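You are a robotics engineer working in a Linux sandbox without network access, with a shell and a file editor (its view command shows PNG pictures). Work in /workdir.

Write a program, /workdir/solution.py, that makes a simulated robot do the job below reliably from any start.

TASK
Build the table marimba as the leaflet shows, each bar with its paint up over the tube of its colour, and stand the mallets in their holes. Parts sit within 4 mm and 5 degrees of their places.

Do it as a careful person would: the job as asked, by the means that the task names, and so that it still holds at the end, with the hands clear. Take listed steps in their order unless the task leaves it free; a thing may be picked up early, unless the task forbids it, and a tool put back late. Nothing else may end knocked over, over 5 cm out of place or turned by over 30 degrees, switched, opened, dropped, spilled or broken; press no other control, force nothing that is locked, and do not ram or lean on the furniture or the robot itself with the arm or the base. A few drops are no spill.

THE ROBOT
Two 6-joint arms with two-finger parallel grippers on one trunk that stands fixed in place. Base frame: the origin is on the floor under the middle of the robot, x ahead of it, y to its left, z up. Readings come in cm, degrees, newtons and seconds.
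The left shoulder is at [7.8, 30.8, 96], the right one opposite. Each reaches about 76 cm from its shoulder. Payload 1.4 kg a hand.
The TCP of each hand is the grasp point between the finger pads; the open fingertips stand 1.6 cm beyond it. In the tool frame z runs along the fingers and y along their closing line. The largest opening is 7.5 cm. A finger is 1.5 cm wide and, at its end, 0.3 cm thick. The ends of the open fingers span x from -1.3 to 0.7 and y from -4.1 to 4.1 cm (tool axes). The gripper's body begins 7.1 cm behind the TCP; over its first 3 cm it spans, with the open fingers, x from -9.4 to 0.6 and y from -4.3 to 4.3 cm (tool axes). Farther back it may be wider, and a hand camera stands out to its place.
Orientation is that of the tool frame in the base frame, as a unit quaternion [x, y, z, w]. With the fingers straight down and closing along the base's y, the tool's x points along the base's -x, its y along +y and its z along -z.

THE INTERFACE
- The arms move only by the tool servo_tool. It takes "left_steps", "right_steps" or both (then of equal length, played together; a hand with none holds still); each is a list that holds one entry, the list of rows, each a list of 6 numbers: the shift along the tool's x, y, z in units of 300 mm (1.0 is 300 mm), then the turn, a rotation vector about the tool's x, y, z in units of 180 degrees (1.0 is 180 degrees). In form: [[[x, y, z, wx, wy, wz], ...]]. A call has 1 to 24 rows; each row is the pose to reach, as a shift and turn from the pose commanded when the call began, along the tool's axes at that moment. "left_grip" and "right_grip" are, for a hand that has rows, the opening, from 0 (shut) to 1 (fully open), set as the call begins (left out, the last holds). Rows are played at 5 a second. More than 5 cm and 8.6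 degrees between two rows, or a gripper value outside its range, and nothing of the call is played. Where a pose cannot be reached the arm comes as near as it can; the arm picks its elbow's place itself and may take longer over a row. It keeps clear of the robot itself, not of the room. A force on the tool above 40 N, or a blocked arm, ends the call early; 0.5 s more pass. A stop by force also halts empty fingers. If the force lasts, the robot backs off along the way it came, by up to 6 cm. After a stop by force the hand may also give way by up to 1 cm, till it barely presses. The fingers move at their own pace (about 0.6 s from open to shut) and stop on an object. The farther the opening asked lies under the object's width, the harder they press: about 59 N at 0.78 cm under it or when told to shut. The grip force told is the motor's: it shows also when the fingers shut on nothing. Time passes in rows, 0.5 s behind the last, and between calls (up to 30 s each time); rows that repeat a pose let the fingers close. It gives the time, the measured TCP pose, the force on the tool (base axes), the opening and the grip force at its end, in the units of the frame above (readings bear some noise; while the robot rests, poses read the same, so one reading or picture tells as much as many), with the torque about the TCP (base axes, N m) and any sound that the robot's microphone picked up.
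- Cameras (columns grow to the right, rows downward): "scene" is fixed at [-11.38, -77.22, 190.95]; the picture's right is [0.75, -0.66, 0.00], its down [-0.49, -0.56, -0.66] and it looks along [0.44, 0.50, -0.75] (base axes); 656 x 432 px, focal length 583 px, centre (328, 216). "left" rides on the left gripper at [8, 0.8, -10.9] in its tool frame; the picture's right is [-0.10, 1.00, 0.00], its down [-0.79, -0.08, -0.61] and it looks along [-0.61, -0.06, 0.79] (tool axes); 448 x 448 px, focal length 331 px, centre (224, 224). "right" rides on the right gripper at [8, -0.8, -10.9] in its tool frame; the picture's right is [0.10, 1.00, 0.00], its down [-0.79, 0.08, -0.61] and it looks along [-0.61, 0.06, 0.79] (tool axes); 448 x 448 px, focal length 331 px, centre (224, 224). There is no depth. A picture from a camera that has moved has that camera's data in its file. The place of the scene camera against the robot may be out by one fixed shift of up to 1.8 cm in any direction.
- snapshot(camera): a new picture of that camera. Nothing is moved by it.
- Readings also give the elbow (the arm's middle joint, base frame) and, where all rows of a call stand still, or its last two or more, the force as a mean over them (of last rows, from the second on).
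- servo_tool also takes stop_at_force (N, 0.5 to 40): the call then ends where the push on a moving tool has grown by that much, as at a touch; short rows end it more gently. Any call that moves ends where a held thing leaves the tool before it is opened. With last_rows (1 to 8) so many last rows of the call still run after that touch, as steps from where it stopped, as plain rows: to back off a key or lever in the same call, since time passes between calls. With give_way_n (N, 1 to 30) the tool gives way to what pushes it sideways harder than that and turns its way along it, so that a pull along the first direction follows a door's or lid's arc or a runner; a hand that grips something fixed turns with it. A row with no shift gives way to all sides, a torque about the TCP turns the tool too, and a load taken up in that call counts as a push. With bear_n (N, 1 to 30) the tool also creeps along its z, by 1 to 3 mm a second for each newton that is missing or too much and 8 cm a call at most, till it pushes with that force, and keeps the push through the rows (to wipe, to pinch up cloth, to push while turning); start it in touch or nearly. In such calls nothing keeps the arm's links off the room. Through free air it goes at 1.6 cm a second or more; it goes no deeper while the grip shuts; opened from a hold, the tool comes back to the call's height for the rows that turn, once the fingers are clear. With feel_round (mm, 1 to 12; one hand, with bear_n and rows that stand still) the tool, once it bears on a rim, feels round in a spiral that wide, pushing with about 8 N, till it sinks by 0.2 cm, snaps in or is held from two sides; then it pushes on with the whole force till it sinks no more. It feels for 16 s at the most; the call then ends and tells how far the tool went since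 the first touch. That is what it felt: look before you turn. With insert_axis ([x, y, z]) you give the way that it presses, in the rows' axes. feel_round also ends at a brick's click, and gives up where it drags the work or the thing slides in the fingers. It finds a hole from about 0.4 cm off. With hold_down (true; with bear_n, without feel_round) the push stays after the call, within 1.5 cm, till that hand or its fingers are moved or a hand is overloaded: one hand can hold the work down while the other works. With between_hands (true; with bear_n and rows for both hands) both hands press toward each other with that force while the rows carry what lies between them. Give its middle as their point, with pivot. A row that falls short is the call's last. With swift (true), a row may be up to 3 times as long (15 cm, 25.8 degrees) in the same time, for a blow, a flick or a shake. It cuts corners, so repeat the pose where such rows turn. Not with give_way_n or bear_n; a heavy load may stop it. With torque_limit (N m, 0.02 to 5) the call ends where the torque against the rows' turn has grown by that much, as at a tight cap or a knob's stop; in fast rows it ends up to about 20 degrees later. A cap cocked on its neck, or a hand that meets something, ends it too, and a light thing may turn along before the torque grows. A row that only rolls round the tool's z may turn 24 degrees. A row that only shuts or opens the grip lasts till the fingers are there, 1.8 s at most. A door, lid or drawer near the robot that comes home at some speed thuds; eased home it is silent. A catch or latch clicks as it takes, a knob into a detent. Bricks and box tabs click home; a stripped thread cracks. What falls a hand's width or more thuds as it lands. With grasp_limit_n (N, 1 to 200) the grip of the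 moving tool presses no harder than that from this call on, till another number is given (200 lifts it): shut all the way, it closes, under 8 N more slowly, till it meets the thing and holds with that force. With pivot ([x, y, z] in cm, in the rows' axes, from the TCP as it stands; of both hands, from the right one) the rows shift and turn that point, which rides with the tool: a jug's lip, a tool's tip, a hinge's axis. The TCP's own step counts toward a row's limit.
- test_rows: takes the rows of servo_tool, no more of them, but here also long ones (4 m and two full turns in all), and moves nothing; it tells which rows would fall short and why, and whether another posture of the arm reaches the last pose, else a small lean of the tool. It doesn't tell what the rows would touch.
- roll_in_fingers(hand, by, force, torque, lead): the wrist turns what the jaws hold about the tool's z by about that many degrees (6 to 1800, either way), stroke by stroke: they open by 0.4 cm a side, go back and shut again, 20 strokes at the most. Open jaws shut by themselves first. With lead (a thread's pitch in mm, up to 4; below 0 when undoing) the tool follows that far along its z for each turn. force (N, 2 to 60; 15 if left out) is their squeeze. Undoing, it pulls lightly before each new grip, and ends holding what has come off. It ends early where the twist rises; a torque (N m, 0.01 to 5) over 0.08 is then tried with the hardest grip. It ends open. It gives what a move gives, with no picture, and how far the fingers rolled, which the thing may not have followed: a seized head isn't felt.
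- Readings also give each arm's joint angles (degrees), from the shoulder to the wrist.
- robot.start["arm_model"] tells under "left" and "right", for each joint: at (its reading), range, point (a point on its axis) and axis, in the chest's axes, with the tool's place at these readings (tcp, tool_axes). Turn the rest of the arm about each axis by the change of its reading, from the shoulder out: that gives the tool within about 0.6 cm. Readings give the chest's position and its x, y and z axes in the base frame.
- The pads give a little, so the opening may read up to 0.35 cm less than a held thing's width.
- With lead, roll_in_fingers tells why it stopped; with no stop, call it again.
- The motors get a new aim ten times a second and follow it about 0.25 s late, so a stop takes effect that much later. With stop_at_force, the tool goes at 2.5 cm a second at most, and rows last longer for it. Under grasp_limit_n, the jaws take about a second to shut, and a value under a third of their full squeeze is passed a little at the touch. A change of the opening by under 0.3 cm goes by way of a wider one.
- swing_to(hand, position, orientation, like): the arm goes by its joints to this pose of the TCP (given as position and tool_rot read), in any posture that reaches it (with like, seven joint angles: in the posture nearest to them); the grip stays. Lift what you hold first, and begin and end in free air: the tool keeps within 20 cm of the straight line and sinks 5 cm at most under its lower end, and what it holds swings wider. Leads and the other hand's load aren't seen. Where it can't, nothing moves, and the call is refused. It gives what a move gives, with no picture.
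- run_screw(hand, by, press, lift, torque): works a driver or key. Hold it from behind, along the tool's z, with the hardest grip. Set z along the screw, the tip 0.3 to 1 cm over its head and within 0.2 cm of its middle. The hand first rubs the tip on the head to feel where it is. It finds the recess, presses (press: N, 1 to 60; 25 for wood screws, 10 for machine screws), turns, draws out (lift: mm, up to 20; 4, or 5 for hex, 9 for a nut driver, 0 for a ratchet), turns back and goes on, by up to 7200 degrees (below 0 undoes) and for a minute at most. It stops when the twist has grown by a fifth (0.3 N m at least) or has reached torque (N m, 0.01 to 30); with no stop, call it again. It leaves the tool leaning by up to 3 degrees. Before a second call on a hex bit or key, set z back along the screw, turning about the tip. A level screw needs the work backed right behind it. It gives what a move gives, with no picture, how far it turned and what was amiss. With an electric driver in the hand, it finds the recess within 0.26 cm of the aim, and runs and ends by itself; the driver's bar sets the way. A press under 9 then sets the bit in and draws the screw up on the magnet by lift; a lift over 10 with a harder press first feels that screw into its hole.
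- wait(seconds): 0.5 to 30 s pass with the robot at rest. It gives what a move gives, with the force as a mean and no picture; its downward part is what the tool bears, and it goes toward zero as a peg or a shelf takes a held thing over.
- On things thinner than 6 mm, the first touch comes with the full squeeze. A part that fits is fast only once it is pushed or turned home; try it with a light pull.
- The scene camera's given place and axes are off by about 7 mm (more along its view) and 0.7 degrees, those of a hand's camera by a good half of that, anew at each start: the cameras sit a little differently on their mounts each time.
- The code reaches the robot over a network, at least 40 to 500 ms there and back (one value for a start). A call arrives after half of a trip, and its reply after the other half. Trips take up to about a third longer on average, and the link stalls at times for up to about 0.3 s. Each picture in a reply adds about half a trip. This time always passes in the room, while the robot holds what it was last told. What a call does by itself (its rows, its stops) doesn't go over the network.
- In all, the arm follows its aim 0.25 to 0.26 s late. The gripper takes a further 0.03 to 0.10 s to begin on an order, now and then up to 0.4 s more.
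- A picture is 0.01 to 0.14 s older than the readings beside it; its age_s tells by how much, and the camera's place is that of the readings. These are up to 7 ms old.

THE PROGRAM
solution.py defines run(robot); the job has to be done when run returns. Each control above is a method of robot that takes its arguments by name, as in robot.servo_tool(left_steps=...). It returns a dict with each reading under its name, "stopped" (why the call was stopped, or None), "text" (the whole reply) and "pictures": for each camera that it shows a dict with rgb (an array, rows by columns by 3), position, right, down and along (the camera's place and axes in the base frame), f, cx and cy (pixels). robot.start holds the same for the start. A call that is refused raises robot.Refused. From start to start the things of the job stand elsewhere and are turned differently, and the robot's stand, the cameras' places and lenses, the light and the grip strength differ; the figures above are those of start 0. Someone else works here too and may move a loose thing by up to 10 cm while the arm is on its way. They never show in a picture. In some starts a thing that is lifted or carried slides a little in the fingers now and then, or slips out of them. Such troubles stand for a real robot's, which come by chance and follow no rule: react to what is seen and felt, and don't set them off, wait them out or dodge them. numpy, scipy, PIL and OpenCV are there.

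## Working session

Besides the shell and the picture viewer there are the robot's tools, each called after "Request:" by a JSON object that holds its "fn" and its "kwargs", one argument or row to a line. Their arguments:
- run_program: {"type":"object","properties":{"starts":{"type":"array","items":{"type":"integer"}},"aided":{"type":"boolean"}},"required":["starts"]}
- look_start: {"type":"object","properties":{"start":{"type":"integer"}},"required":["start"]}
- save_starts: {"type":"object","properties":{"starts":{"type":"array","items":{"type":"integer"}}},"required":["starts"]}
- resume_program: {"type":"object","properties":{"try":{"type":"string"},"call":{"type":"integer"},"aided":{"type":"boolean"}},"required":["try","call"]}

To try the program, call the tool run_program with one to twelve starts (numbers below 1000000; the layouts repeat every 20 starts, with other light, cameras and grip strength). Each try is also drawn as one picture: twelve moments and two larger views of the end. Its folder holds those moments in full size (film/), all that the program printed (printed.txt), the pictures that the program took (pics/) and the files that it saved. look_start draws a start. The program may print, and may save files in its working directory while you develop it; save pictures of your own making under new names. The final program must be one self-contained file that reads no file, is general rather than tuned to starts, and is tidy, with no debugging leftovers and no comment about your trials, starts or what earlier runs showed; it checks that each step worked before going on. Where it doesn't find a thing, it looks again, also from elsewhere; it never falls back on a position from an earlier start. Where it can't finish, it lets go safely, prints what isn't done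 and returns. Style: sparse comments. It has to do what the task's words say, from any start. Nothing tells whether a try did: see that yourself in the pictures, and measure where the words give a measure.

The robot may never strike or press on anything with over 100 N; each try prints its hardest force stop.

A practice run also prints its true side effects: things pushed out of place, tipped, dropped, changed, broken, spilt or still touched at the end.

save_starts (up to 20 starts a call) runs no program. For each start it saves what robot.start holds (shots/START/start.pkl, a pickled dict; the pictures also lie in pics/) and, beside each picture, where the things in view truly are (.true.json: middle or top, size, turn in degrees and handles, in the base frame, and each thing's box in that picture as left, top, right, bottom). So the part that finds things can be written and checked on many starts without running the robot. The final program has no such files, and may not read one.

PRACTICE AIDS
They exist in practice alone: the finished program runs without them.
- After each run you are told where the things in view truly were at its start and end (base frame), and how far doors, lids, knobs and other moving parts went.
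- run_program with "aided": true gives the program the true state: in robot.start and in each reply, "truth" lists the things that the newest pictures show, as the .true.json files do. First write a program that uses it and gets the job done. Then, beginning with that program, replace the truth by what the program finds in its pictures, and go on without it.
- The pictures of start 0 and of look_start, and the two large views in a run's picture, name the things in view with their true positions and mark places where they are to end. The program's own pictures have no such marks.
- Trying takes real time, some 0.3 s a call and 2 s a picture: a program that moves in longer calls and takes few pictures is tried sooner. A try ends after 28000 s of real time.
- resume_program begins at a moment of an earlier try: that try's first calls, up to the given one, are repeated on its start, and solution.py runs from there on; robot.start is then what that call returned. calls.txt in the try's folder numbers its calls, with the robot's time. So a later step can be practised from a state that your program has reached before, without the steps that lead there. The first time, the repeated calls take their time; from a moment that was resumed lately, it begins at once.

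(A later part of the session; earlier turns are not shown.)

```bash
cd /workdir/dev; cat src/h_hands.py
```

```text
# ---------------------------------------------------------------- planning grips

Plan = namedtuple('Plan', 'score arm hold goal')
Options = namedtuple('Options', 'pose ease turn')
WIDTHS = {'tube': 2 * COLLAR_RADIUS, 'bar': BAR_WIDTH, 'mallet': 1.0, 'rail': 0.3}
OPENINGS = {'tube': 5.6, 'bar': 5.2, 'mallet': 3.0, 'rail': 2.2}


def likenesses(thing):
    """The turns that leave the thing looking the same."""
    return turn(Z, np.arange(0, 360, 180 if thing.kind in ('bar', 'rail') else 10))


def tip_drop(tilt):
    """How far the lowest point of the fingers lies under the TCP."""
    return 1.6 * np.cos(tilt * RAD) + 0.55 * abs(np.sin(tilt * RAD))


def holds(thing):
    """Hand poses in the thing's frame, and what speaks against each."""
    if thing.kind == 'tube':
        tilt = np.r_[0:63:4.0, 68:181:8.0, -172:0:8.0]
        on_collar = shift(z=TUBE_HEIGHT[thing.number] - 0.9 + 0.3 * np.cos(tilt * RAD))
        return on_collar @ reaching(0, tilt) @ shift(z=-0.9), np.minimum(abs(tilt - 25) / 100 + 0.15 * (tilt < 0), 0.5)
    if thing.kind == 'bar':
        tilt, back = grid(np.arange(0, 51, 5.0), np.arange(0, BAR_LENGTH[thing.number] / 2 - 2, 1.25))
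        return shift(-back, 0, 0.2 + tip_drop(tilt)) @ reaching(0, tilt), abs(tilt - 25) / 100 + back / 25
    tilt, low, short = grid(np.arange(64, 96, 5.0), [0, 1.5, 3, 3.6], [0.5, 1.15])
    blind = MALLET_HALF - low > 7  # the hand's camera does not see the tip
    return shift(z=-low) @ reaching(0, tilt) @ shift(z=-short), (tilt - 64) / 120 + 0.45 * blind + (low > 3) / 20 + 0.3 * (short > 1)


def pin_holds(side):
    heading, tilt = grid(np.arange(-45, 46, 7.5), np.arange(16, 68, 3.0))
    on_pin = shift(0, side * END_PIN, FELT_TOP + 0.3 + tip_drop(tilt)) @ turn(Z, heading) @ shift(-0.8 * np.sin(tilt * RAD))
    return on_pin @ reaching(0, tilt), abs(tilt - 30) / 150 + abs(heading) / 300


class Planner(Rig):
    def ease(self, arm, poses, obstacles, opening, ground=5):
        """From 0 to 1: how well the arm can work at each pose; below 0 where it cannot."""
        flat = poses.reshape(-1, 4, 4)
        q, room = arm.solve(flat)
        score = np.minimum(np.minimum(room, arm.solve(shift(z=2.5) @ flat)[1] + 1) / 12 - 0.1, 1)
        i = np.nonzero(score > 0)[0]
        if len(i):
            gaps = np.min([self.clearance(arm, shift(z=up) @ flat[i], obstacles, opening, ground=ground) for up in (0, 1.5)], 0)
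            score[i] = np.minimum(score[i], gaps / 0.8 - 0.1) * (1 - abs(q[i, 4:]).sum(1) / 1500)
        return score.reshape(poses.shape[:-2])

    def options(self, thing, T, obstacles, opening, lift=0.0):
        """For each arm and hold: how well it suits the thing at a pose, and which likeness of the thing suits it best."""
        alike = likenesses(thing)
        slope = abs((T @ alike)[:, Z, Y])
        alike = alike[slope < slope.min() + 0.25]
        poses = (shift(z=lift) @ T @ alike)[:, None] @ holds(thing)[0]
        ease = np.array([self.ease(arm, poses, obstacles, opening) for arm in self.arms])
        return Options(T, ease.max(1), alike[ease.argmax(1)])

    def link(self, thing, here, there):
        """The best way to take the thing at one pose and to let go of it at another; its score is below 0 if there is none."""
        grips, costs = holds(thing)
        least = np.minimum(here.ease, there.ease)
        scores = np.where(least > 0, least * (1 + 0.1 * (here.ease + there.ease) - costs), -1)
        k = np.unravel_index(scores.argmax(), scores.shape)
        return Plan(scores[k], self.arms[k[0]], here.turn[k] @ grips[k[1]], there.pose @ there.turn[k] @ inv(here.turn[k]))

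    def free_spots(self, thing, obstacles):
        """Poses on the table with room all round, in the part of it where the job's things lay."""
        lying = {'bar': np.eye(4), 'mallet': turn(Y, 87.5), 'tube': turn(Y, 87 - 1.3 * thing.number)}[thing.kind]
        stances = turn(Z, np.arange(0, 180 if thing.kind == 'bar' else 360, 15)) @ lying
        points = thing.shape.outline(np.array([0, 99.0, 0]))[0]
        if thing.kind == 'tube':
            stances = np.r_[[np.eye(4)] * 8, stances[:len(stances) * thing.fallen]]
        stances = shift(z=-place(stances, points)[..., Z].min(1)) @ stances
        x, y, k = grid(np.arange(30, 62, 2.0), np.arange(-60, 70, 2.0), np.arange(len(stances)))
        poses = self.table.world() @ shift(x, y) @ stances[k]
        points = place(poses, points[::8])
        inside = (points[..., :2] @ self.region[:, :2].T + self.region[:, 2]).max((1, 2)) < 0
        room = np.min([obstacles.distance(points[inside] + [0, 0, up], 0) for up in (0, 4, 8)], 0)
        return RANDOM.permutation(poses[inside][room > 1.6])[:1500]

    def stopover(self, thing, here, there, keep_free, dead_end=-1.0):
        """The best first step to a spot on the table from which the thing can go on to its place.

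        A spot from which it cannot go on scores dead_end.
        """
        obstacles, best = self.obstacles([thing]), Plan(-1, None, None, None)
        spots = self.free_spots(thing, Solids.join([obstacles, keep_free]))
        if here.ease.max() <= 0 or not len(spots):
            return best
        sides = turn(Z, [-60, -30, 0, 30, 60, 180] if thing.kind == 'tube' else [0, 180])
        grips = (spots[:, None] @ sides)[:, :, None] @ holds(thing)[0][::3]
        handy = (abs(grips[..., Z, Y]) < 0.1) & (grips[..., Z, Z] < -0.6)
        reach = np.array([(arm.solve(grips)[1] * handy).max(1).clip(0, 20) / 20 for arm in self.arms])
        come, go = ((reach * o.ease[:, None, ::3].clip(0) * (1 - holds(thing)[1][::3])).max((0, 2)) for o in (here, there))
        detour = (norm(spots[:, :3, 3] - here.pose[:3, 3]) + norm(spots[:, :3, 3] - there.pose[:3, 3])) / 400
        promise = np.minimum(come, np.maximum(go, dead_end)) * (1 - detour) * RANDOM.uniform(0.6, 1, len(spots))
        for tried, k in enumerate(np.argsort(-promise)[:150]):
            midway = self.options(thing, spots[k], obstacles, OPENINGS[thing.kind])
            first = self.link(thing, here, midway)
            score = min(first.score, max(self.link(thing, midway, there).score, dead_end)) * (1 - detour[k])
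            if score > best.score:
                best = first._replace(score=score)
            if best.score > max(0.9 - tried / 60, 0.25):
                break
        return best

    def pin_plan(self, rail, goal):
        """Holds on the rail's end pins for both hands."""
        obstacles, plans = self.obstacles([rail]), []
        for arm in self.arms:
            grips, costs = pin_holds(arm.side)
            here, there = (self.ease(arm, T @ grips, obstacles, OPENINGS['rail']) for T in (rail.world(), goal))
            least = np.minimum(here, there)
            scores = np.where(least > 0, least * (1 + 0.1 * (here + there) - costs), -1)
            plans.append(Plan(scores.max(), arm, grips[scores.argmax()], goal))
        return plans


# ---------------------------------------------------------------- taking and putting

Seat = namedtuple('Seat', 'pose entry release')  # in the frame; the heights over it at which the part enters and is let go


def seat_of(kind, k):
    if kind == 'tube':
        return Seat(shift(0, SLOT_Y[k], SHELF_TOP + COLLAR - TUBE_HEIGHT[k]), TUBE_HEIGHT[k] - COLLAR, 1.6)
    if kind == 'bar':
        return Seat(shift(0, SLOT_Y[k], BOARD_TOP + FELT_TOP), PIN_TOP - FELT_TOP, 1.0)
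    side = 1 - 2 * k
    if kind == 'rail':
        slant = np.arctan2(DOWEL_X[1] - DOWEL_X[-1], 2 * BOARD_Y) / RAD
        return Seat(shift(side * (DOWEL_X[1] + DOWEL_X[-1]) / 2, 0, BOARD_TOP) @ turn(Z, -side * slant), DOWEL_TOP - BOARD_TOP, 0.0)
    return Seat(shift(0, side * BOARD_Y, BOARD_TOP + MALLET_HALF - MALLET_DEPTH), MALLET_DEPTH, 0.0)


class Hands(Planner):
    def hover(self, arm, T, height):
        """The pose raised by the height, or by as much of it as the arm can reach."""
        poses = shift(z=np.linspace(height, 0, 9)) @ T
        return poses[(arm.solve(poses)[1] > 1).argmax()]

    def watch(self, arm, thing):
        """Looks, and makes sure that the thing is about where it was."""
        before = thing.world()
        if thing not in self.look(arm, [] if arm.held else [thing]):
            raise Trouble(f'the {thing.name} is not in sight')
        if gap_between(before, thing.world())[0] > 1.5:
            raise Trouble(f'the {thing.name} has moved')

    def inspect(self, arms):
        """Makes sure that the hands still hold their things, and measures how. Returns all that the hands' cameras saw."""
        return sum((self.inspect_hand(arm, arm.held, arm.held.match) for arm in arms), [])

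    def inspect_hand(self, arm, held, match):
        if abs(arm.opening - WIDTHS[held.kind] + 0.1) > 0.12 + 0.1 * WIDTHS[held.kind]:
            raise Trouble(f'the {held.name} is not between the fingers')
        held.slide((0.04, 0.01, 0.04), 0.7 if held.kind == 'rail' else (0.15, 0.7, 0.15))
        for scale, least in ((0, match - 0.15), (1, 0), (2.5, 0)):
            held.slide(scale * np.array([0.3, 0.03, 0.3]), scale * np.array([1, 4, 1]))
            seen = self.look(arm)
            if held in seen and held.match > least:
                return seen
            say('  RELOOK', held.name, match, held.match)
        raise Trouble(f'the {held.name} is not in sight')

    def lift(self, thing, arms, there):
        """Lifts the held thing straight up till it is clear of what it lay on or in."""
        heights = np.arange(2, 9)
        points = place(shift(z=heights) @ there, thing.shape.outline(np.array([99.0, 0, 0]))[0])
        height = heights[(self.obstacles(self.rail_ends).distance(points, 0) > 0.6).argmax()]
        self.glide({arm: self.hover(arm, arm.pose(), height) for arm in arms}, 1)

    def take(self, thing, plans):
        self.load, self.doubted = thing, [thing]
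        if len(plans) == 1:
            self.take_turn(plans[0].arm)
        for plan in plans:
            self.travel(plan.arm, self.hover(plan.arm, thing.world() @ plan.hold, 5), OPENINGS[thing.kind])
        thing.nudge(0.3, 1)
        for height, pace in ((2.2, 1.5), (0.9, 1), (0, 0.5)):
            for plan in plans:
                self.watch(plan.arm, thing)
            goals = {plan.arm: shift(z=height) @ thing.world() @ plan.hold for plan in plans}
            self.glide(goals, pace)
        if thing.kind == 'mallet':
            self.glide(goals, push=(0, 0, -1))  # the fingertips must get well past the middle of the thin shaft
        elif max(gap_between(arm.pose(), goal)[0] for arm, goal in goals.items()) > 0.35:
            self.glide(goals)
        self.grip({plan.arm: 0 for plan in plans})
        there, thing.found, self.origin = thing.world(), False, (thing.parent, thing.T)
        for plan, held in zip(plans, self.rail_ends if thing.kind == 'rail' else [thing]):
            askew = log(inv(plan.arm.pose()) @ there @ plan.hold) * [1, 0, 1, thing.kind == 'rail', 1, thing.kind == 'rail']
            held.set_on(plan.arm.hand, exp(askew) @ inv(plan.hold), 0, 0)
            held.slide((0.2, 0.1, 0.2), (1.5, 3, 1.5))
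            plan.arm.held, held.match = held, 0.0
        self.lift(thing, [plan.arm for plan in plans], there)
        self.inspect([plan.arm for plan in plans])

    def lower(self, arms, seat, heights, pace, press=0.0, offsets=(0, 0)):
        poses = self.frame.world() @ shift(*np.transpose(offsets), np.array(heights)) @ seat.pose
        rolls = np.array([log(inv(self.frame.world() @ seat.pose) @ arm.held.world())[3 + Y] for arm in arms])
        rolls -= rolls.mean()  # two hands cannot twist a rail
        self.glide({arm: poses @ turn(Y, roll) @ inv(arm.held.T) for arm, roll in zip(arms, rolls)}, pace, (0, 0, -press))

    def misses(self, arms, seat):
        """From where the held things' holes or tips belong to where they are, in the frame's axes."""
        return np.concatenate([place(inv(self.frame.world()) @ a.held.world(), a.held.shape.probes) - place(seat.pose, a.held.shape.probes)
                               for a in arms])

    def line_up(self, arms, seat):
        self.frame.nudge(0.05, 0.1)
        for height in (1.0, 0.65, 0.45, 0.45):
            self.lower(arms, seat, seat.entry + height, 0.5)
            self.expect_frame(self.inspect(arms))
            say('  hover', height, self.misses(arms, seat).ravel())
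            if height < 1 and norm(self.misses(arms, seat)[:, :2]).max() < 0.16:
                break

    def expect_frame(self, seen):
        if not any(self.frame in (thing, thing.parent) for thing in seen):
            self.doubted.append(self.frame)
            raise Trouble('the frame is not in sight')

    def insert(self, arms, seat):
        """Lines the part up over its seat by sight and lowers it. If it won't go in, tries beside that place."""
        for attempt, aside in enumerate([(0, 0), (0, 0), (0.35, 0), (-0.35, 0), (0, -0.3), (0, 0.3), (0.6, 0), (-0.6, 0)]):
            aim = seat._replace(pose=shift(*aside) @ seat.pose)
            self.line_up(arms, aim)
            self.lower(arms, aim, seat.entry - 0.3, 0.25)
            for depth, offsets in ((0.4, (0, 0)), (0.6, np.r_[ring(0.3, 0, 6)[:, :2], [[0, 0]]])):
                self.lower(arms, aim, seat.entry - depth, 0.4, 1.2, offsets)
                self.inspect(arms)
                say('  DOWN' if len(offsets) == 2 else '  WIGGLE', arms[0].held.name, attempt, (self.misses(arms, seat) - [0, 0, seat.entry]).ravel(), [a.force for a in arms])
                heights = self.misses(arms, seat)[:, Z]
                if heights.max() < seat.entry - 0.45:
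                    self.lower(arms, seat, min(seat.release, heights.min()), 0.6, 0.0 if seat.release else 0.8)
                    say('  DEEP', self.misses(arms, seat).ravel(), [a.force for a in arms])
                    return
        raise Trouble(f'the {arms[0].held.name} does not go in')

    def let_go(self, thing, arms, parent, T, move, rotate):
        """Opens the hands and draws them back. The thing is expected at a pose on its parent."""
        self.grip({arm: WIDTHS[thing.kind] + (0.9 if thing.kind == 'bar' else 1.3) for arm in arms})
        for arm in arms:
            arm.held.found, arm.held = False, None
        thing.set_on(parent, T, move, rotate)
        self.glide({arm: self.raised(arm, arm.pose() @ shift(z=-5 if thing.kind == 'mallet' else -2.5), arm.pose()[Z, 3] + 2.5) for arm in arms})

    def carry(self, arms, goal):
        """Brings the held thing to just above a pose."""
        if arms[0].held.kind == 'rail':
            start, top = arms[0].held.world(), shift(z=1.5) @ goal
            low, high = sorted((start, top), key=lambda T: T[Z, 3])
            corner = shift(-1, 0, high[Z, 3] - low[Z, 3]) @ low
            way = np.concatenate([between(a, b, eased(int(gap_between(a, b)[0] / 1.5) + 1)) for a, b in ((start, corner), (corner, top))])
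            fade = np.linspace(1, 0, len(way))
            self.follow({arm: arm.solve(way @ exp(np.outer(fade, log(inv(start) @ arm.held.world()))) @ inv(arm.held.T))[0] for arm in arms})
        else:
            self.travel(arms[0], self.hover(arms[0], goal @ inv(arms[0].held.T), 1.8))
        for arm in arms:
            arm.held.slide((0.15, 0.05, 0.15), (0.7, 2, 0.7))

    def lay(self, thing, arms, parent, T):
        """Lowers the held thing to a pose on the table or the frame, and lets go."""
        for height, pace in ((0.6, 1.5), (-0.1, 0.4)):
            for arm in arms:
                self.look(arm)
            self.glide({arm: shift(z=height) @ parent.world() @ T @ inv(arm.held.T) for arm in arms}, pace)
        astray = (inv(parent.world()) @ arms[0].held.world() - T)[:2, 3]
        thing.fallen = lean_of(T) > 1 or abs(T[Z, 3]) > 0.1
        self.let_go(thing, arms, parent, shift(*astray) @ T, *((0.3, 4) if thing.fallen else ((0.3, 0.3, 0.03), (0.2, 0.2, 2))))

    def set_down(self, thing, plan):
        self.take(thing, [plan])
        self.carry([plan.arm], plan.goal)
        self.inspect([plan.arm])
        self.lay(thing, [plan.arm], self.table, inv(self.table.world()) @ plan.goal)
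        self.watch(plan.arm, thing)

    def fit_in(self, thing, plans, seat):
        arms = [plan.arm for plan in plans]
        seat = seat._replace(pose=inv(self.frame.world()) @ plans[0].goal)
        self.take(thing, plans)
        self.carry(arms, self.frame.world() @ shift(z=seat.entry) @ seat.pose)
        self.expect_frame(self.inspect(arms))
        self.insert(arms, seat)
        self.frame.nudge(0.1, 0.2)
        thing.fallen = False
        self.let_go(thing, arms, self.frame, seat.pose, (0.08, 0.08, 0.6), (1.5, 1.5, 0.3))
        for arm in arms:
            self.watch(arm, thing)
        say('RESULT', thing.name, log(inv(seat.pose) @ thing.T))
```

```bash
cd /workdir/dev; cat src/i_job.py
```

```text
# ---------------------------------------------------------------- the job

GOOD = 0.55  # the score of a plan that needs no bettering
PATIENCE = 40
EASY_REACH, NEAR_REACH = 66, 47
DOT = Solids.hull(np.r_[ring(0.1, -0.1, 8), ring(0.1, 0.1, 8)])
MIDDLE = Solids.hull(np.r_[corners(-40, 0, -16, 16, 0), corners(-40, 0, -16, 16, 3)])  # before the frame: where parts change hands
# where a fingertip may work on a bar: how far beyond its far edge, how far from its end, and how well that works
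TOUCHES = ((0.9, 2.2, 1), (0.5, 2.2, 0.6), (0.5, 1, 0.4), (0.5, 6, 0.3), (-0.6, 1, 0.05), (-1.5, 1, 0.02))
Stroke = namedtuple('Stroke', 'score arm path passes push')  # the poses of the hand and of the bar, in the bar's frame


def toward(arm, point):
    """The level direction from a point to the arm's shoulder, and the distance."""
    way = (arm.base[:3, 3] - point) * [1, 1, 0]
    return unit(way), norm(way)


class Builder(Hands):
    def steps(self):
        """The leaflet's steps, each a list of seats with the parts that can fill them."""
        tubes, bars = ([(seat_of(t.kind, t.number), [t]) for t in parts] for parts in (self.tubes, self.bars))
        rails, mallets = ([(seat_of(t.kind, t.number), parts) for t in parts] for parts in (self.rails, self.mallets))
        return tubes[:4], tubes[4:], rails[:1], rails[1:], bars[:4], bars[4:], mallets

    def sits(self, thing, seat):
        if not thing.found or thing.parent is not self.frame:
            return False
        miss = place(thing.T, thing.shape.probes)[:, None] - place(seat.pose, thing.shape.probes)
        miss[..., Z] = np.maximum(miss[..., Z], -miss[..., Z] / 3)  # a part cannot sink in too far
        return norm(miss / [0.6, 0.6, 0.35]).min(0).max() < 1 and lean_of(thing.T) < 4.5

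    def open_seats(self, step):
        """The seats of a step that are still empty, each with a part for it."""
        return [(seat, thing) for seat, parts in step if not any(self.sits(t, seat) for t in parts)
                for thing in parts if not any(self.sits(thing, s) for s, _ in sum(self.steps(), []))]

    def draw_in(self):
        """Draws an end of the frame nearer if the far rail's place would be hard to reach."""
        for arm in self.arms:
            excess = toward(arm, place(self.frame.world() @ seat_of('rail', 0).pose, [0, arm.side * END_PIN, 0]))[1] - EASY_REACH
            if excess < 1.5:
                continue
            hold = shift(-4 - 0.4 * arm.side, BOARD_Y * arm.side, BOARD_TOP - 0.8 + tip_drop(40)) @ reaching(0, 40)
            self.doubted = [self.frame]
            self.take_turn(arm)
            self.travel(arm, shift(z=3.5) @ self.frame.world() @ hold, 4.0)
            for height in (1.5, 0):
                self.watch(arm, self.frame)
                self.glide({arm: shift(z=height) @ self.frame.world() @ hold}, 0.7)
            self.grip({arm: 0})
            pivot = shift(0, -BOARD_Y * arm.side)
            swing = pivot @ turn(Z, arm.side * min(1.2 * excess + 0.5, 6.5) / (2 * BOARD_Y) / RAD) @ inv(pivot)
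            self.glide({arm: self.frame.world() @ swing @ hold}, 0.5)
            self.grip({arm: 4.0})
            self.frame.T = self.frame.T @ swing
            self.frame.nudge(1, 2.5)
            self.glide({arm: shift(z=4) @ arm.pose()})
            self.search(self.frame)

    def nearest_arm(self, thing):
        return min(self.arms, key=lambda arm: toward(arm, thing.world()[:3, 3])[1])

    def lanes(self, but):
        """The room that the bars on the table need to be dragged to within easy reach."""
        rooms = []
        for bar in self.loose_parts():
            way, distance = toward(self.nearest_arm(bar), bar.world()[:3, 3])
            if bar.kind == 'bar' and bar is not but:
                rooms += [bar.shape.fences.moved(shift(*way * d) @ bar.world()) for d in np.arange(min(distance - NEAR_REACH, 15), 0, -4)]
        return Solids.join(rooms)

    def loose_parts(self):
        return [t for t in self.known() if t.parent is self.table and t.kind in ('bar', 'tube')]

    def nearer_parts(self, bar, arm):
        """The loose parts between the bar and the arm, the nearest first."""
        parts = sorted(self.loose_parts(), key=lambda t: toward(arm, t.world()[:3, 3])[1])
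        return parts[:parts.index(bar)]

    def swings(self, bar, arm):
        """Ways to turn the bar about one end, each as the poses that it passes, the side that leads, and its worth."""
        fixtures, pivot = self.obstacles(self.loose_parts()), shift(x=-0.35 * BAR_LENGTH[bar.number])
        for T in bar.world() @ likenesses(bar):
            side = np.sign(toward(arm, T[:3, 3])[0] @ T[:3, Y])
            for angle in (20, 35, 50, 65, 80):
                poses = T @ pivot @ turn(Z, side * np.linspace(0, angle, 2 + angle // 10)) @ inv(pivot)
                if fixtures.distance(place(poses[1:], bar.shape.edges[::4, 0]), 0).min() < 0.8:
                    break
                if toward(arm, poses[-1, :3, 3])[1] < toward(arm, T[:3, 3])[1] - 0.5:
                    ease = np.sort(self.options(bar, poses[-1], fixtures, OPENINGS['bar']).ease.max(0))[-12]
                    yield poses, side, 0.3 + max(ease, 0) - angle / 400

    def stroke(self, bar):
        """The best swing of the bar that shut fingertips can give it: behind its far edge, or else pressed on its top."""
        arm, best = self.nearest_arm(bar), Stroke(0, None, None, None, None)
        obstacles, way = self.obstacles([bar, *self.nearer_parts(bar, arm)]), toward(arm, bar.world()[:3, 3])[0]
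        heading, tilt, roll = grid([-20, 0, 20], np.arange(25, 66, 4), np.arange(-90, 91, 30))
        hands = reaching(np.arctan2(-way[Y], -way[X]) / RAD + heading, tilt) @ turn(Z, roll)
        tips = place(hands, np.r_[FINGER[2:5], FINGER[2:5] * [1, -1, 1]])
        hands = shift(*-tips[np.arange(len(tips)), tips[..., Z].argmin(1)].T) @ hands
        centres, radii = arm.balls(hands, 0)
        costs = abs(roll) / 600 + abs(tilt - 30) / 150 + 0.25 * ((centres[..., Z] - radii)[:, radii > 0].min(1) < BAR_TOP)
        for poses, side, worth in self.swings(bar, arm):
            for beyond, inset, share in TOUCHES[:None if len(poses) < 5 else 3]:
                tip = [BAR_LENGTH[bar.number] / 2 - inset, -side * (BAR_WIDTH / 2 + beyond), 0.5 if beyond > 0 else BAR_TOP]
                points = place(poses, [tip])
                paths = shift(*np.moveaxis(points, -1, 0)) @ hands
                ease = self.ease(arm, paths[[0, len(paths) // 2, -1]], obstacles, 0, ground=1.5).min(0)
                scores = share * worth * np.minimum(ease, 0.3) * (1 - costs)
                if scores.max() > best.score:
                    push = (0, 0, -1.3) if beyond > 0 else 2.4 * unit(points[-1, 0] - points[0, 0]) - [0, 0, 4]
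                    best = Stroke(scores.max(), arm, inv(bar.world()) @ paths[:, scores.argmax()], inv(bar.world()) @ poses, push)
        return best

    def room_for(self, bar, stroke):
        """The room near the table that the bar and the hand's body pass in a stroke."""
        centres, radii = stroke.arm.balls(bar.world() @ stroke.path, 0)
        i, k = np.nonzero((radii > 0) & (centres[..., Z] - radii < self.table.T[Z, 3] + BAR_TOP + 0.3))
        return Solids.join([bar.shape.fences.moved(T) for T in bar.world() @ stroke.passes[1:]]
                           + [DOT.moved(shift(*centre), radius - 0.7) for centre, radius in zip(centres[i, k], radii[k])])

    def drag(self, bar, stroke):
        arm, self.doubted = stroke.arm, [bar]
        self.take_turn(arm)
        self.travel(arm, self.hover(arm, bar.world() @ stroke.path[0], 3.5), 0)
        bar.nudge(0.3, 1)
        for height in (1.4, 0):
            self.watch(arm, bar)
            self.glide({arm: shift(z=height) @ bar.world() @ stroke.path[0]}, 0.6)
        path = bar.world() @ stroke.path
        self.glide({arm: path[0]}, push=np.multiply(stroke.push, [0, 0, 1]))
        self.glide({arm: path[1:]}, 1, stroke.push)
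        self.glide({arm: [path[-1], self.hover(arm, path[-1], 4)]})
        bar.T, bar.found = bar.T @ stroke.passes[-1], False
        self.search(bar)

    def weigh(self, thing, seat):
        obstacles = self.obstacles([thing])
        return (self.options(thing, thing.world(), obstacles, OPENINGS[thing.kind]),
                self.options(thing, self.frame.world() @ seat.pose, obstacles, WIDTHS[thing.kind] + 0.3, seat.release))

    def plans(self, thing, seat):
        if thing.kind == 'rail':
            return self.pin_plan(thing, self.frame.world() @ seat.pose)
        return [self.link(thing, *self.weigh(thing, seat))]

    def work_closer(self, bar, keep_free):
        """Swings the bar, or first clears a part out of its way; False if neither can be done."""
        stroke = self.stroke(bar)
        if not stroke.arm:
            return False
        room = self.room_for(bar, stroke)
        for part in self.nearer_parts(bar, stroke.arm):
            if room.distance(place(part.world(), part.shape.edges[::2, 0])[None], 0)[0] < 0.8:
                if self.shift_toward(part, seat_of(part.kind, part.number), 0, [room, *keep_free]):
                    return True
        self.drag(bar, stroke)
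        return True

    def shift_toward(self, thing, seat, least, keep_free=()):
        """One step on the table that makes the thing easier to mount than a score; False if there is none."""
        here, there = self.weigh(thing, seat)
        if least > there.ease.max():
            return False
        plan, taken = Plan(-1, None, None, None), Solids.join([self.lanes(thing), *keep_free])
        if keep_free:
            plan = self.stopover(thing, here, there, Solids.join([taken, MIDDLE.moved(self.frame.world())]), 0.5)
        if plan.score < 0.1:
            plan = self.stopover(thing, here, there, taken)
        if plan.score <= 0 and thing.fallen:
            plan = self.stopover(thing, here, there, Solids(), 0.3)
        awkward = plan.score < 0.3 and here.ease.max() < 0.6 or max(plan.score, least) <= 0
        if awkward and thing.kind == 'bar' and thing.parent is self.table and not thing.fallen and self.work_closer(thing, keep_free):
            return True
        if plan.score > least:
            self.set_down(thing, plan)
        return plan.score > least

    def advance(self, jobs):
        """Does the easiest thing that brings a part nearer to its seat. Fallen parts come first, as they may lie on others."""
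        self.doubted, due = [], [thing for _, thing in jobs]
        for thing in [self.frame] + due:
            if not thing.found:
                self.search(thing)
            elif thing.parent is self.frame and not thing.fallen:
                thing.fallen = True
                return self.confirm(thing)
        if not any(rail.parent is self.frame for rail in self.rails):
            self.draw_in()
        for thing in self.loose_parts():
            if thing.fallen and thing not in due and self.shift_toward(thing, seat_of(thing.kind, thing.number), 0):
                return
        choices = [(self.plans(thing, seat), seat, thing) for seat, thing in jobs]
        choices = [(min(p.score for p in plans), plans, seat, thing) for plans, seat, thing in choices]
        for score, plans, seat, thing in sorted(choices, key=lambda c: c[3].world()[X, 3] / 200 - max(c[0], 0) - 2 * c[3].fallen):
            if score < GOOD and thing.kind != 'rail' and self.shift_toward(thing, seat, max(score + 0.15, 0)):
                return
            if score > 0:
                return self.fit_in(thing, plans, seat)
        self.doubted = due[:1]
        raise Trouble(f'no way to mount the {due[0].name}')

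    def under(self, arm):
        """The pose on the table at which the arm's load would rest if lowered straight down."""
        T = inv(self.table.world()) @ arm.held.world()
        x, y, z = place(T, np.r_[arm.held.shape.spots, arm.held.shape.skin]).T
        return shift(z=(self.relief([arm.held, *self.rail_ends])(x, y) - z).max()) @ T

    def recover(self):
        """Gets the hands empty and clear, and looks again for what is in doubt."""
        thing = self.load
        for arm in self.arms:
            if arm.held and arm.opening < 0.12:
                thing.parent, thing.T, thing.fallen = self.table, self.under(arm), True
                arm.held.found, arm.held = False, None
        holding = [arm for arm in self.arms if arm.held]
        for arm in self.arms:
            if not arm.held and arm.pose()[Z, 3] < 98:
                self.grip({arm: arm.opening + 1})
                self.glide({arm: self.raised(arm, arm.pose(), arm.pose()[Z, 3] + 3)})
        if holding:
            self.lift(thing, holding, holding[0].held.world())
            self.carry(holding, self.origin[0].world() @ self.origin[1])
            self.lay(thing, holding, *self.origin)
        while self.doubted:
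            self.search(self.doubted[-1])
            self.doubted.pop()

    def look_over(self):
        """Looks at the marimba from both ends. A part that is not seen in its place is looked for."""
        parts, self.doubted = self.bars + self.mallets, []
        for side in (-1, 1):
            seen = self.peek(place(self.frame.world(), [0, 12 * side, 18]), 36, [])
            parts = [thing for thing in parts if thing not in seen or thing.match < 0.5]
        for thing in parts:
            say('UNSEEN', thing.name, thing.match)
            thing.fallen = True
            self.search(thing)

    def jobs(self):
        return next(filter(None, map(self.open_seats, self.steps())), [])

    def undone(self):
        return list(dict.fromkeys(thing for step in self.steps() for _, thing in self.open_seats(step)))

    def work(self):
        """Goes through the leaflet. After a trouble it tries again, for as long as the job gets on."""
        patience, fewest, trouble = PATIENCE, len(self.undone()), None
        while patience > 0:
            try:
                if trouble:
                    self.recover()
                    trouble = None
                if not self.jobs():
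                    self.look_over()
                if not self.jobs():
                    return
                self.advance(self.jobs())
            except Trouble as new:
                trouble = new
            patience -= 20 if isinstance(trouble, Lost) else 4 if trouble else 1
            if len(self.undone()) < fewest:
                patience, fewest = PATIENCE, len(self.undone())
        raise trouble or Trouble('the job does not get on')

    def build(self):
        self.survey()
        self.region = ConvexHull(np.concatenate([place(t.world(), t.shape.skin)[:, :2] for t in self.known()])).equations
        listing(self)
        self.work()

    def finish(self):
        """Puts down what is still held, and takes the hands clear."""
        holding = [arm for arm in self.arms if arm.held]
        if holding:
            with suppress(Trouble):
                self.lay(self.load, holding, self.table, self.under(holding[0]))
        for arm in self.arms:
            with suppress(Trouble):
                self.park(arm)


def run(robot):
    builder = Builder(robot)
    try:
        builder.build()
    except (Trouble, robot.Refused) as trouble:
        print('Stopped:', trouble)
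    builder.finish()
    left = [thing.name for thing in builder.undone()]
    print('Not in place: ' + ', '.join(left) if left else 'The marimba is built.')
```

```bash
cd /workdir/dev; cat src/f_world.py src/c_view.py
```

```text
# ---------------------------------------------------------------- seeing

TABLE_TINT = np.array([0.04, 0.03, -0.07], np.float32)
ON_REST = shift(z=MALLET_LEVEL) @ turn(Y, 90)
YAWS = {'frame': np.arange(-40, 41, 4), 'tube': np.arange(0, 360, 15), 'rail': np.arange(-90, 90, 2)}
TUMBLES = {  # how a part may lie after a fall
    'tube': turn(Y, [0, 180, 25, 60, 85, 110, 150]),
    'mallet': turn(Y, [88, 70, 110, 50, 130]),
    'bar': turn(Y, [0, 0, 0, 18, 18, 42, 42]) @ turn(X, [0, 180, 90, 0, 180, 0, 180]),
    'rail': turn(X, [0, 0, 0, 15, -15]) @ turn(Y, [0, 90, -90, 0, 0]),
}


class World:
    def __init__(self, robot):
        self.robot, self.belief = robot, Belief()
        self.arms = [Arm(self.belief, robot.start, name) for name in ('left', 'right')]
        self.table = Node(self.belief, None, shift(z=74.5), spread((0, 0, 1.5), 0))
        self.frame = Thing(self.belief, 'frame', 0, frame_shape())
        self.tubes = [Thing(self.belief, 'tube', k, tube_shape(k)) for k in range(8)]
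        self.rails = [Thing(self.belief, 'rail', k, rail_shape()) for k in range(2)]
        self.bars = [Thing(self.belief, 'bar', k, bar_shape(k)) for k in range(8)]
        self.mallets = [Thing(self.belief, 'mallet', k, mallet_shape()) for k in range(2)]
        self.rests = [Thing(self.belief, 'rest', k, rest_shape()) for k in range(2)]
        self.things = [self.frame, *self.tubes, *self.rails, *self.bars, *self.mallets, *self.rests]
        self.rail_ends = [Thing(self.belief, 'rail', 0, rail_shape([arm.side])) for arm in self.arms]
        self.tints, self.region, self.load, self.origin, self.doubted = {}, None, None, None, []

    def known(self, but=()):
        return [t for t in self.things + self.rail_ends if t.found and t not in but]

    def look(self, arm, wanted=()):
        """Takes a picture and updates all that it shows. Returns the things that it showed for certain."""
        picture = self.robot.snapshot(camera=arm.name)['pictures'][arm.name]
        arm.moved_to(camera_pose(picture) @ inv(arm.mount))
        return self.digest(arm, View(picture), wanted)

    def digest(self, arm, view, wanted):
        self.find_fingers(arm, view)
        self.balance(arm, view)
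        seen, eye = [], inv(arm.camera.world())
        shares = {t: view.shows(place(eye @ t.world(), t.shape.edges[::4, 0] if len(t.shape.edges) else t.shape.spots)).mean()
                  for t in self.known()}
        for thing in sorted(shares, key=lambda t: (t is not self.frame, norm((eye @ t.world())[:3, 3]))):
            if shares[thing] > 0.02 and self.measure(arm, view, thing):
                seen.append(thing)
        for thing in wanted:
            if thing not in seen and self.seek(arm, view, thing, seen):
                seen.append(thing)
        return seen

    def find_fingers(self, arm, view):
        """The fingers in the picture tell where the camera sits on the hand."""
        fingers = finger_shape(arm.opening)
        if arm.fingers_seen < 8 and arm.opening > 4 and not arm.held:
            A, doubt = self.belief.link(arm.hand, arm.camera)
            fit = view.fit(fingers, inv(arm.camera.T), doubt, Solids())
            if fit and fit.edges > 0.45:
                self.belief.learn(A, doubt, fit)
                arm.fingers_seen += 1
        view.fingers = fingers.solids.moved(inv(arm.camera.T), 0.1)
        for points in np.split(fingers.skin, [8, 15, 23, 30]):
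            view.cover(place(inv(arm.camera.T), points))
        view.maps.clear()

    def blinds(self, arm, view, thing=None):
        eye = inv(arm.camera.world())
        return Solids.join([view.fingers] + [t.shape.solids.moved(eye @ t.world()) for t in self.known([thing])])

    def relief(self, but=()):
        """A function that gives the height of what stands on the table at points (x, y)."""
        solids = Solids.join([t.shape.solids.moved(inv(self.table.world()) @ t.world()) for t in self.known(but)])
        heights = solids.tops(np.c_[tuple(grid(np.arange(0, 110, 0.5), np.arange(-95, 95, 0.5)))]).reshape(220, 380)
        return lambda x, y: heights[(2 * x + 0.5).astype(int), (2 * y + 190.5).astype(int)]

    def on_table(self, arm, view, step, height=lambda x, y: 0 * x):
        """Points of a grid above the table that lie in the picture."""
        x, y = grid(np.arange(24, 86, step), np.arange(-70, 70, step))
        points = np.c_[x, y, height(x, y)]
        seen = place(inv(arm.camera.world()) @ self.table.world(), points)
        ok = view.shows(seen) & (norm(seen) < 75)
        return points[ok], seen[ok]

    def balance(self, arm, view):
        """Colours are judged against that of the table."""
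        points, seen = self.on_table(arm, view, 1.5)
        seen = seen[(points[:, X] > 36) & (points[:, X] < 76) & (abs(points[:, Y]) < 48)]
        seen = seen[~self.blinds(arm, view).hide(seen)]
        if len(seen) > 60 or arm.name not in self.tints:
            samples = view.image[view.index(seen)] if len(seen) > 60 else view.image[view.free > 0]
            self.tints[arm.name] = np.median(np.log(samples), 0) - TABLE_TINT
        view.tint = self.tints[arm.name]

    def believable(self, fit):
        return bool(fit and fit.length > 15 and fit.surprise < 40 and fit.edges + 0.1 * min(fit.colour, 0) > 0.36 + 1.2 / fit.length ** 0.5)

    def convincing(self, thing, fit):
        return (self.believable(fit) and fit.length > 45 and fit.spots >= 0.24 * len(thing.shape.spots) and fit.colour > 0
                and (fit.paint > 0 or fit.paint == 0 and thing.fallen) and fit.edges + 0.2 * fit.colour > 0.55 + 2.2 / fit.length ** 0.5)

    def measure(self, arm, view, thing):
        A, doubt = self.belief.link(thing, arm.camera)
        fit = view.fit(thing.shape, inv(arm.camera.world()) @ thing.world(), doubt, self.blinds(arm, view, thing))
        if self.believable(fit):
            self.belief.learn(A, doubt, fit)
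            thing.match = fit.edges
            return fit

    def guesses(self, arm, view, thing, stance, seen, relief=None):
        """The few poses at which the thing's colours fit the picture best: on the table, or resting on a relief."""
        camera, shape = inv(self.table.world()) @ arm.camera.world(), thing.shape
        round_one = thing.kind == 'tube' and abs(stance[Z, Z]) > 0.99
        height = relief or (lambda x, y: np.full(len(x), shape.spots[:, Z].max() * round_one))
        points = self.on_table(arm, view, 0.5 if round_one else 0.8, height)[0]
        points = points[norm(points - camera[:3, 3]) < (70 if thing is self.frame else 55)]
        if len(points) and not relief:
            taken = Solids.join([t.shape.fences.moved(inv(self.table.world()) @ t.world()) for t in seen if t.kind == thing.kind])
            points = points[taken.distance((points * [1, 1, 0] + stance[:3, 3] + [0, 0, 0.3])[:, None], 0) > 1]
        x, y, _ = points.T
        grow = 7 if thing is self.frame else 1
        places = shift(x, y) @ turn(Z, np.arctan2(y - camera[Y, 3], x - camera[X, 3]) / RAD * round_one)
        found = []
        for T in turn(Z, [0] if round_one else YAWS.get(thing.kind, np.arange(0, 360, 6))) @ stance:
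            far_off = shift(150, 0, -250) @ T
            spots = np.nonzero(~shape.solids.moved(far_off).hide(place(far_off, shape.spots)))[0]
            rare = spots[shape.colours[spots] == shape.colours[spots[:1]]] if thing is not self.frame else spots
            poses = places @ T
            if relief:
                under = place(T, np.r_[shape.spots, shape.skin[:8]])
                poses[:, Z, 3] += (relief(x[:, None] + under[:, X], y[:, None] + under[:, Y]) - under[:, Z]).max(1)
            poses = inv(camera) @ poses
            poses = poses[view.colour_score(shape, rare[::max(1, len(rare) // 4)], poses, grow) > 0.5]
            scores = (view.colour_score(shape, spots, poses, grow) + 0.3 * view.colour_score(shape, spots, poses).clip(0)) / max(len(spots), 8)
            found += zip(scores[scores > 0.3], poses[scores > 0.3])
        poses, best = camera @ np.reshape([T for _, T in sorted(found, key=lambda f: -f[0])], (-1, 4, 4)), []
        while len(poses) and len(best) < 3:
            best.append(poses[0])
            poses = poses[norm(poses[:, :2, 3] - poses[0, :2, 3]) > 2]
        return best

    def candidates(self, arm, view, thing, seen):
        """Where the thing may be: each time what it is on, its pose there, and the doubt about its place and attitude."""
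        stance = ON_REST if thing.kind == 'mallet' else np.eye(4)
        for T in self.guesses(arm, view, thing, stance, seen):
            yield self.table, T, (3, 3, 0.03), (0.2, 0.2, 10)
        if thing.fallen:
            for k in range(8 if thing.kind in ('tube', 'bar') else 2):
                seat = seat_of(thing.kind, k).pose
                yield self.frame, shift(z=TUBE_HEIGHT[k] - TUBE_HEIGHT[thing.number]) @ seat if thing.kind == 'tube' else seat, (0.15, 0.15, 0.7), 2
            relief = self.relief([thing])
            for stance in TUMBLES[thing.kind]:
                for T in self.guesses(arm, view, thing, stance, seen, relief):
                    yield self.table, T, (3, 3, 0.8), 12

    def crowded(self, thing, T):
        """Whether another thing is already at the pose."""
        middle = place(T, thing.shape.solids.balls[:1, :3])
        return any(t.kind == thing.kind and norm(t.world()[:3, 3] - T[:3, 3]) < 1.1
                   or thing.fallen and t.shape.solids.moved(t.world()).distance(middle[None], 0)[0] < -0.1 for t in self.known([thing]))

    def seek(self, arm, view, thing, seen):
        """Looks for the thing anywhere in the picture."""
        eye = inv(arm.camera.world())
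        others = Solids.join([view.fingers] + [t.shape.solids.moved(eye @ t.world()) for t in seen])
        before, best = (thing.parent, thing.T, thing.found, self.belief.P.copy()), (0, None, None)
        for candidate in self.candidates(arm, view, thing, seen):
            thing.set_on(*candidate)
            fit = view.fit(thing.shape, eye @ thing.world(), self.belief.link(thing, arm.camera)[1], others, seeded=True)
            if self.convincing(thing, fit) and not self.crowded(thing, thing.world() @ exp(fit.twist)):
                score = fit.edges + 0.4 * fit.colour - 0.1 * (np.max(candidate[3]) > 10)
                best = max(best, (score, candidate, fit), key=lambda b: b[0])
        thing.parent, thing.T, thing.found, self.belief.P = before
        if best[1]:
            thing.set_on(*best[1])
            thing.fallen &= np.ndim(best[1][3]) == 0
            self.belief.learn(*self.belief.link(thing, arm.camera), best[2])
            return best[2]

# ---------------------------------------------------------------- pictures

# hue and its spread; the range of saturation; the range of saturation plus brightness against the table (logarithms)
COLOURS = {
    'red': (4, 11, 0.3, 9, 0.5, 9), 'orange': (33, 8, 0.4, 9, 0.85, 9), 'yellow': (55, 8, 0.45, 9, 0.85, 9),
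    'green': (145, 20, 0.25, 9, 0.1, 9), 'teal': (180, 11, 0.35, 9, 0.3, 9), 'blue': (207, 11, 0.3, 9, 0, 9),
    'purple': (275, 24, 0.22, 9, -0.2, 9), 'white': (0, 999, -1, 0.3, 0.38, 9), 'felt': (138, 20, 0.18, 9, -0.6, 0.6),
    'wood': (25, 11, 0.22, 0.9, -0.2, 0.95), 'rosewood': (-5, 25, 0.03, 0.5, -0.5, 0.7), 'bamboo': (53, 13, 0.12, 9, -1.5, 0.8),
    'beech': (42, 8, 0.22, 0.7, 0.1, 1.1), 'rubber': (0, 999, -1, 0.28, -9, -0.15),
}

Fit = namedtuple('Fit', 'twist doubt length edges spots colour paint surprise')


def strength(change):
    grey = change.mean(-1)
    return np.sqrt(grey ** 2 + 4 * ((change - grey[..., None]) ** 2).mean(-1))


class View:
    """One picture, with the maps of edges and colours that shapes are matched against."""

    def __init__(self, picture):
        self.f, self.centre = picture['f'], np.array([picture['cx'], picture['cy']]) - 0.5
        self.image = cv2.GaussianBlur(picture['rgb'].astype(np.float32) + 20, (0, 0), 0.6)
        self.size = np.array(self.image.shape[1::-1])
        self.free = np.ones(self.image.shape[:2], np.uint8)
        self.tint, self.maps = np.zeros(3, np.float32), {}

    def project(self, points):
        return points[..., :2] / np.maximum(points[..., 2:], 0.5) * self.f + self.centre

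    def rays(self, pixels):
        return np.c_[(pixels - self.centre) / self.f, np.ones(len(pixels))]

    def shows(self, points, border=4):
        pixels = self.project(points)
        return (points[..., Z] > 2) & (pixels > border).all(-1) & (pixels < self.size - 1 - border).all(-1)

    def index(self, points):
        x, y = np.moveaxis(np.clip(self.project(points) + 0.5, 0, self.size - 1).astype(int), -1, 0)
        return y, x

    def cover(self, points):
        cv2.fillConvexPoly(self.free, cv2.convexHull(self.project(points).astype(np.int32)), 0)

    def neutral(self, chart):
        chart = chart * self.free
        chart[..., [0, -1], :] = chart[..., [0, -1]] = 0
        return chart

    def colour(self, name, grow=0):
        """From -1 to 1: how much each pixel, or the best one near it, looks like the colour."""
        if grow:
            if (name, grow) not in self.maps:
                self.maps[name, grow] = cv2.dilate(cv2.erode(self.colour(name), np.ones((2, 2))), np.ones((2 * grow + 2,) * 2))
            return self.maps[name, grow]
        if 'hue' not in self.maps:
            r, g, b = cv2.split(np.log(self.image) - self.tint)
            u, v = r - (g + b) / 2, (g - b) * 0.866
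            self.maps['hue'] = np.arctan2(v, u) / RAD, np.hypot(u, v), np.hypot(u, v) + np.maximum(np.maximum(r, g), b)
        if name not in self.maps:
            (hue, sat, glow), (mean, spread, s0, s1, l0, l1) = self.maps['hue'], COLOURS[name]
            room = np.minimum(2 * (1.25 - abs((hue - mean + 180) % 360 - 180) / spread), np.minimum(glow - l0, l1 - glow) / 0.12)
            self.maps[name] = self.neutral(np.clip(np.minimum(room, np.minimum(sat - s0, s1 - sat) / 0.07), -1, 1).astype(np.float32))
        return self.maps[name]

    def ridges(self, blur):
        """Edges in eight directions, smeared, less their surroundings."""
        if 'edges' not in self.maps:
            r, g, b = cv2.split(np.log(self.image))
            slopes = [(cv2.Sobel(c, -1, 1, 0) / 8, cv2.Sobel(c, -1, 0, 1) / 8) for c in ((r + g + b) / 3, (r - b) * 0.8, (r + b - 2 * g) * 0.5)]
            xx, xy, yy = (sum(s[i] * s[j] for s in slopes) for i, j in ((0, 0), (0, 1), (1, 1)))
            across = [np.sqrt(abs(xx * c * c + xy * (2 * c * s) + yy * s * s)) for c, s, _ in ring(1, 0, 16)[:8].tolist()]
            self.maps['edges'] = [np.clip((across[k] - 1.2 * across[k - 4]) / 0.06, 0, 1) * self.free for k in range(8)]
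        if blur not in self.maps:
            wide = [cv2.GaussianBlur(cv2.dilate(e, np.ones((2 * blur + 1,) * 2)), (0, 0), blur) for e in self.maps['edges']]
            self.maps[blur] = self.neutral(np.array([w - 0.7 * cv2.blur(w, (14 * blur + 1,) * 2) for w in wide]))
        return self.maps[blur]

    def edges(self, shape, T, others):
        """The shape's edge points in sight: places on it, pixels, normals in the picture, weights."""
        points, steps = shape.outline(inv(T)[:3, 3])
        seen = place(T, points)
        i = np.nonzero(self.shows(seen))[0]
        i = i[~Solids.join([others, shape.solids.moved(T)]).hide(seen[i])]
        pixels = self.project(seen[i])
        along = (self.project(place(T, points[i] + steps[i] / 100)) - pixels) * 100
        return points[i], pixels, unit(along[:, ::-1] * [1, -1]), np.minimum(norm(along) / 4, 1)

    def spots(self, shape, T, others):
        seen = place(T, shape.spots)
        i = np.nonzero(self.shows(seen))[0]
        return i[~Solids.join([others, shape.solids.moved(T)]).hide(seen[i])]

    def colour_score(self, shape, spots, poses, grow=0):
        """The sum of the spots' likeness to their colours, for each pose."""
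        score = np.zeros(len(poses))
        for name in set(shape.colours[spots]):
            score += self.colour(name, grow)[self.index(place(poses, shape.spots[spots][shape.colours[spots] == name]))].sum(1)
        return score

    def match(self, pixels, normals, reach):
        """The way along each normal to the likeliest edge, and that edge's strength."""
        k = np.arange(-reach - 0.5, reach + 0.6, 0.5)
        line = pixels[:, None] + k[:, None] * normals[:, None]
        strip = sum(cv2.remap(self.image, (line + side * normals[:, None, ::-1] * [1, -1]).astype(np.float32), None,
                              cv2.INTER_LINEAR, borderMode=cv2.BORDER_REPLICATE) for side in (-1.2, 0, 1.2))
        g, k = strength((strip[:, 2:] - strip[:, :-2]) / strip.mean(1, keepdims=True)), k[1:-1]
        peaks = np.where((g[:, 1:-1] >= g[:, 2:]) & (g[:, 1:-1] > g[:, :-2]), g[:, 1:-1], 0)
        j = 1 + (np.minimum(peaks, 0.15 + 0.2 * peaks) * np.exp(-(k[1:-1] / reach) ** 2)).argmax(1)
        i = np.arange(len(pixels))
        left, middle, right = g[i, j - 1], g[i, j], g[i, j + 1]
        return k[j] + np.clip((left - right) / np.minimum(left - 2 * middle + right, -1e-6), -1, 1) / 4, peaks[i, j - 1]

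    def slopes(self, T, points, normals):
        """How far each edge point moves along its normal for a small twist of the pose."""
        seen = place(T, points)
        pull = np.c_[normals, -(normals * seen[:, :2]).sum(1) / seen[:, Z]] * self.f / seen[:, 2:] @ T[:3, :3]
        return np.c_[pull, np.cross(points, pull) * RAD]

    def search(self, shape, T, doubt, others, seeded):
        """The twist of the pose, within the doubt, that lays the shape best on the edges and colours."""
        points, _, normals, weights = self.edges(shape, T, others)
        if weights.sum() < 8:
            return np.zeros(6)
        slopes = self.slopes(T, points, normals) * np.sqrt(weights / weights.sum())[:, None]
        root = np.linalg.cholesky(np.linalg.inv(np.linalg.inv(doubt) + seeded * slopes.T @ slopes / 12))
        reach = np.linalg.norm(slopes @ root)
        i = np.searchsorted(np.cumsum(weights), (np.arange(140) + 0.5) / 140 * weights.sum())
        points, ways = points[i], np.round(np.arctan2(normals[i, 1], normals[i, 0]) / np.pi * 8).astype(int) % 8
        spots = self.spots(shape, T, others)
        best, scale, count = np.zeros((1, 6)), 1.0, 1200 if reach > 5 else 360
        while reach * scale > 0.7:
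            tries = np.r_[best, np.repeat(best, count // len(best), 0) + RANDOM.normal(size=(count, 6)) * scale * 1.2]
            poses = T @ exp(tries @ root.T)
            score = 60 * self.ridges(3 if reach * scale > 5 else 1)[(ways, *self.index(place(poses, points)))].mean(1)
            score += self.colour_score(shape, spots, poses) * min(1, 16 / max(len(spots), 1)) - (tries ** 2).sum(1) / 2
            best, scale, count = tries[np.argsort(-score)[:20]], scale * 0.55, 360
        return root @ best[0]

    def fit(self, shape, T, doubt, others, seeded=False):
        """Fits the shape near the pose; None if too little of it is in sight."""
        twist, trust = self.search(shape, T, doubt, others, seeded), np.linalg.inv(doubt)
        for reach in (4, 3, 2):
            now = T @ exp(twist)
            points, pixels, normals, weights = self.edges(shape, now, others)
            if weights.sum() < 8:
                return None
            gaps, peaks = self.match(pixels, normals, reach)
            slopes, step = self.slopes(now, points, normals), np.zeros(6)
            for _ in range(5):
                w = weights * np.minimum(peaks / 0.1, 1) / (1 + ((gaps - slopes @ step) * 3 / reach) ** 2) ** 2
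                known = slopes.T @ (slopes * w[:, None]) + trust
                step = np.linalg.solve(known, slopes.T @ (w * gaps) - trust @ twist)
            twist = log(exp(twist) @ exp(step))
        hits = weights * np.minimum(peaks / 0.08, 1) * (abs(gaps - slopes @ step) < 0.8)
        spots = self.spots(shape, now, others)
        likeness = [self.colour_score(shape, s, now[None])[0] / max(len(s), 2) for s in (spots, spots[shape.colours[spots] == shape.colours[:1]])]
        return Fit(twist, np.linalg.inv(known), weights.sum(), hits.sum() / weights.sum(), len(spots), *likeness, twist @ trust @ twist)
```

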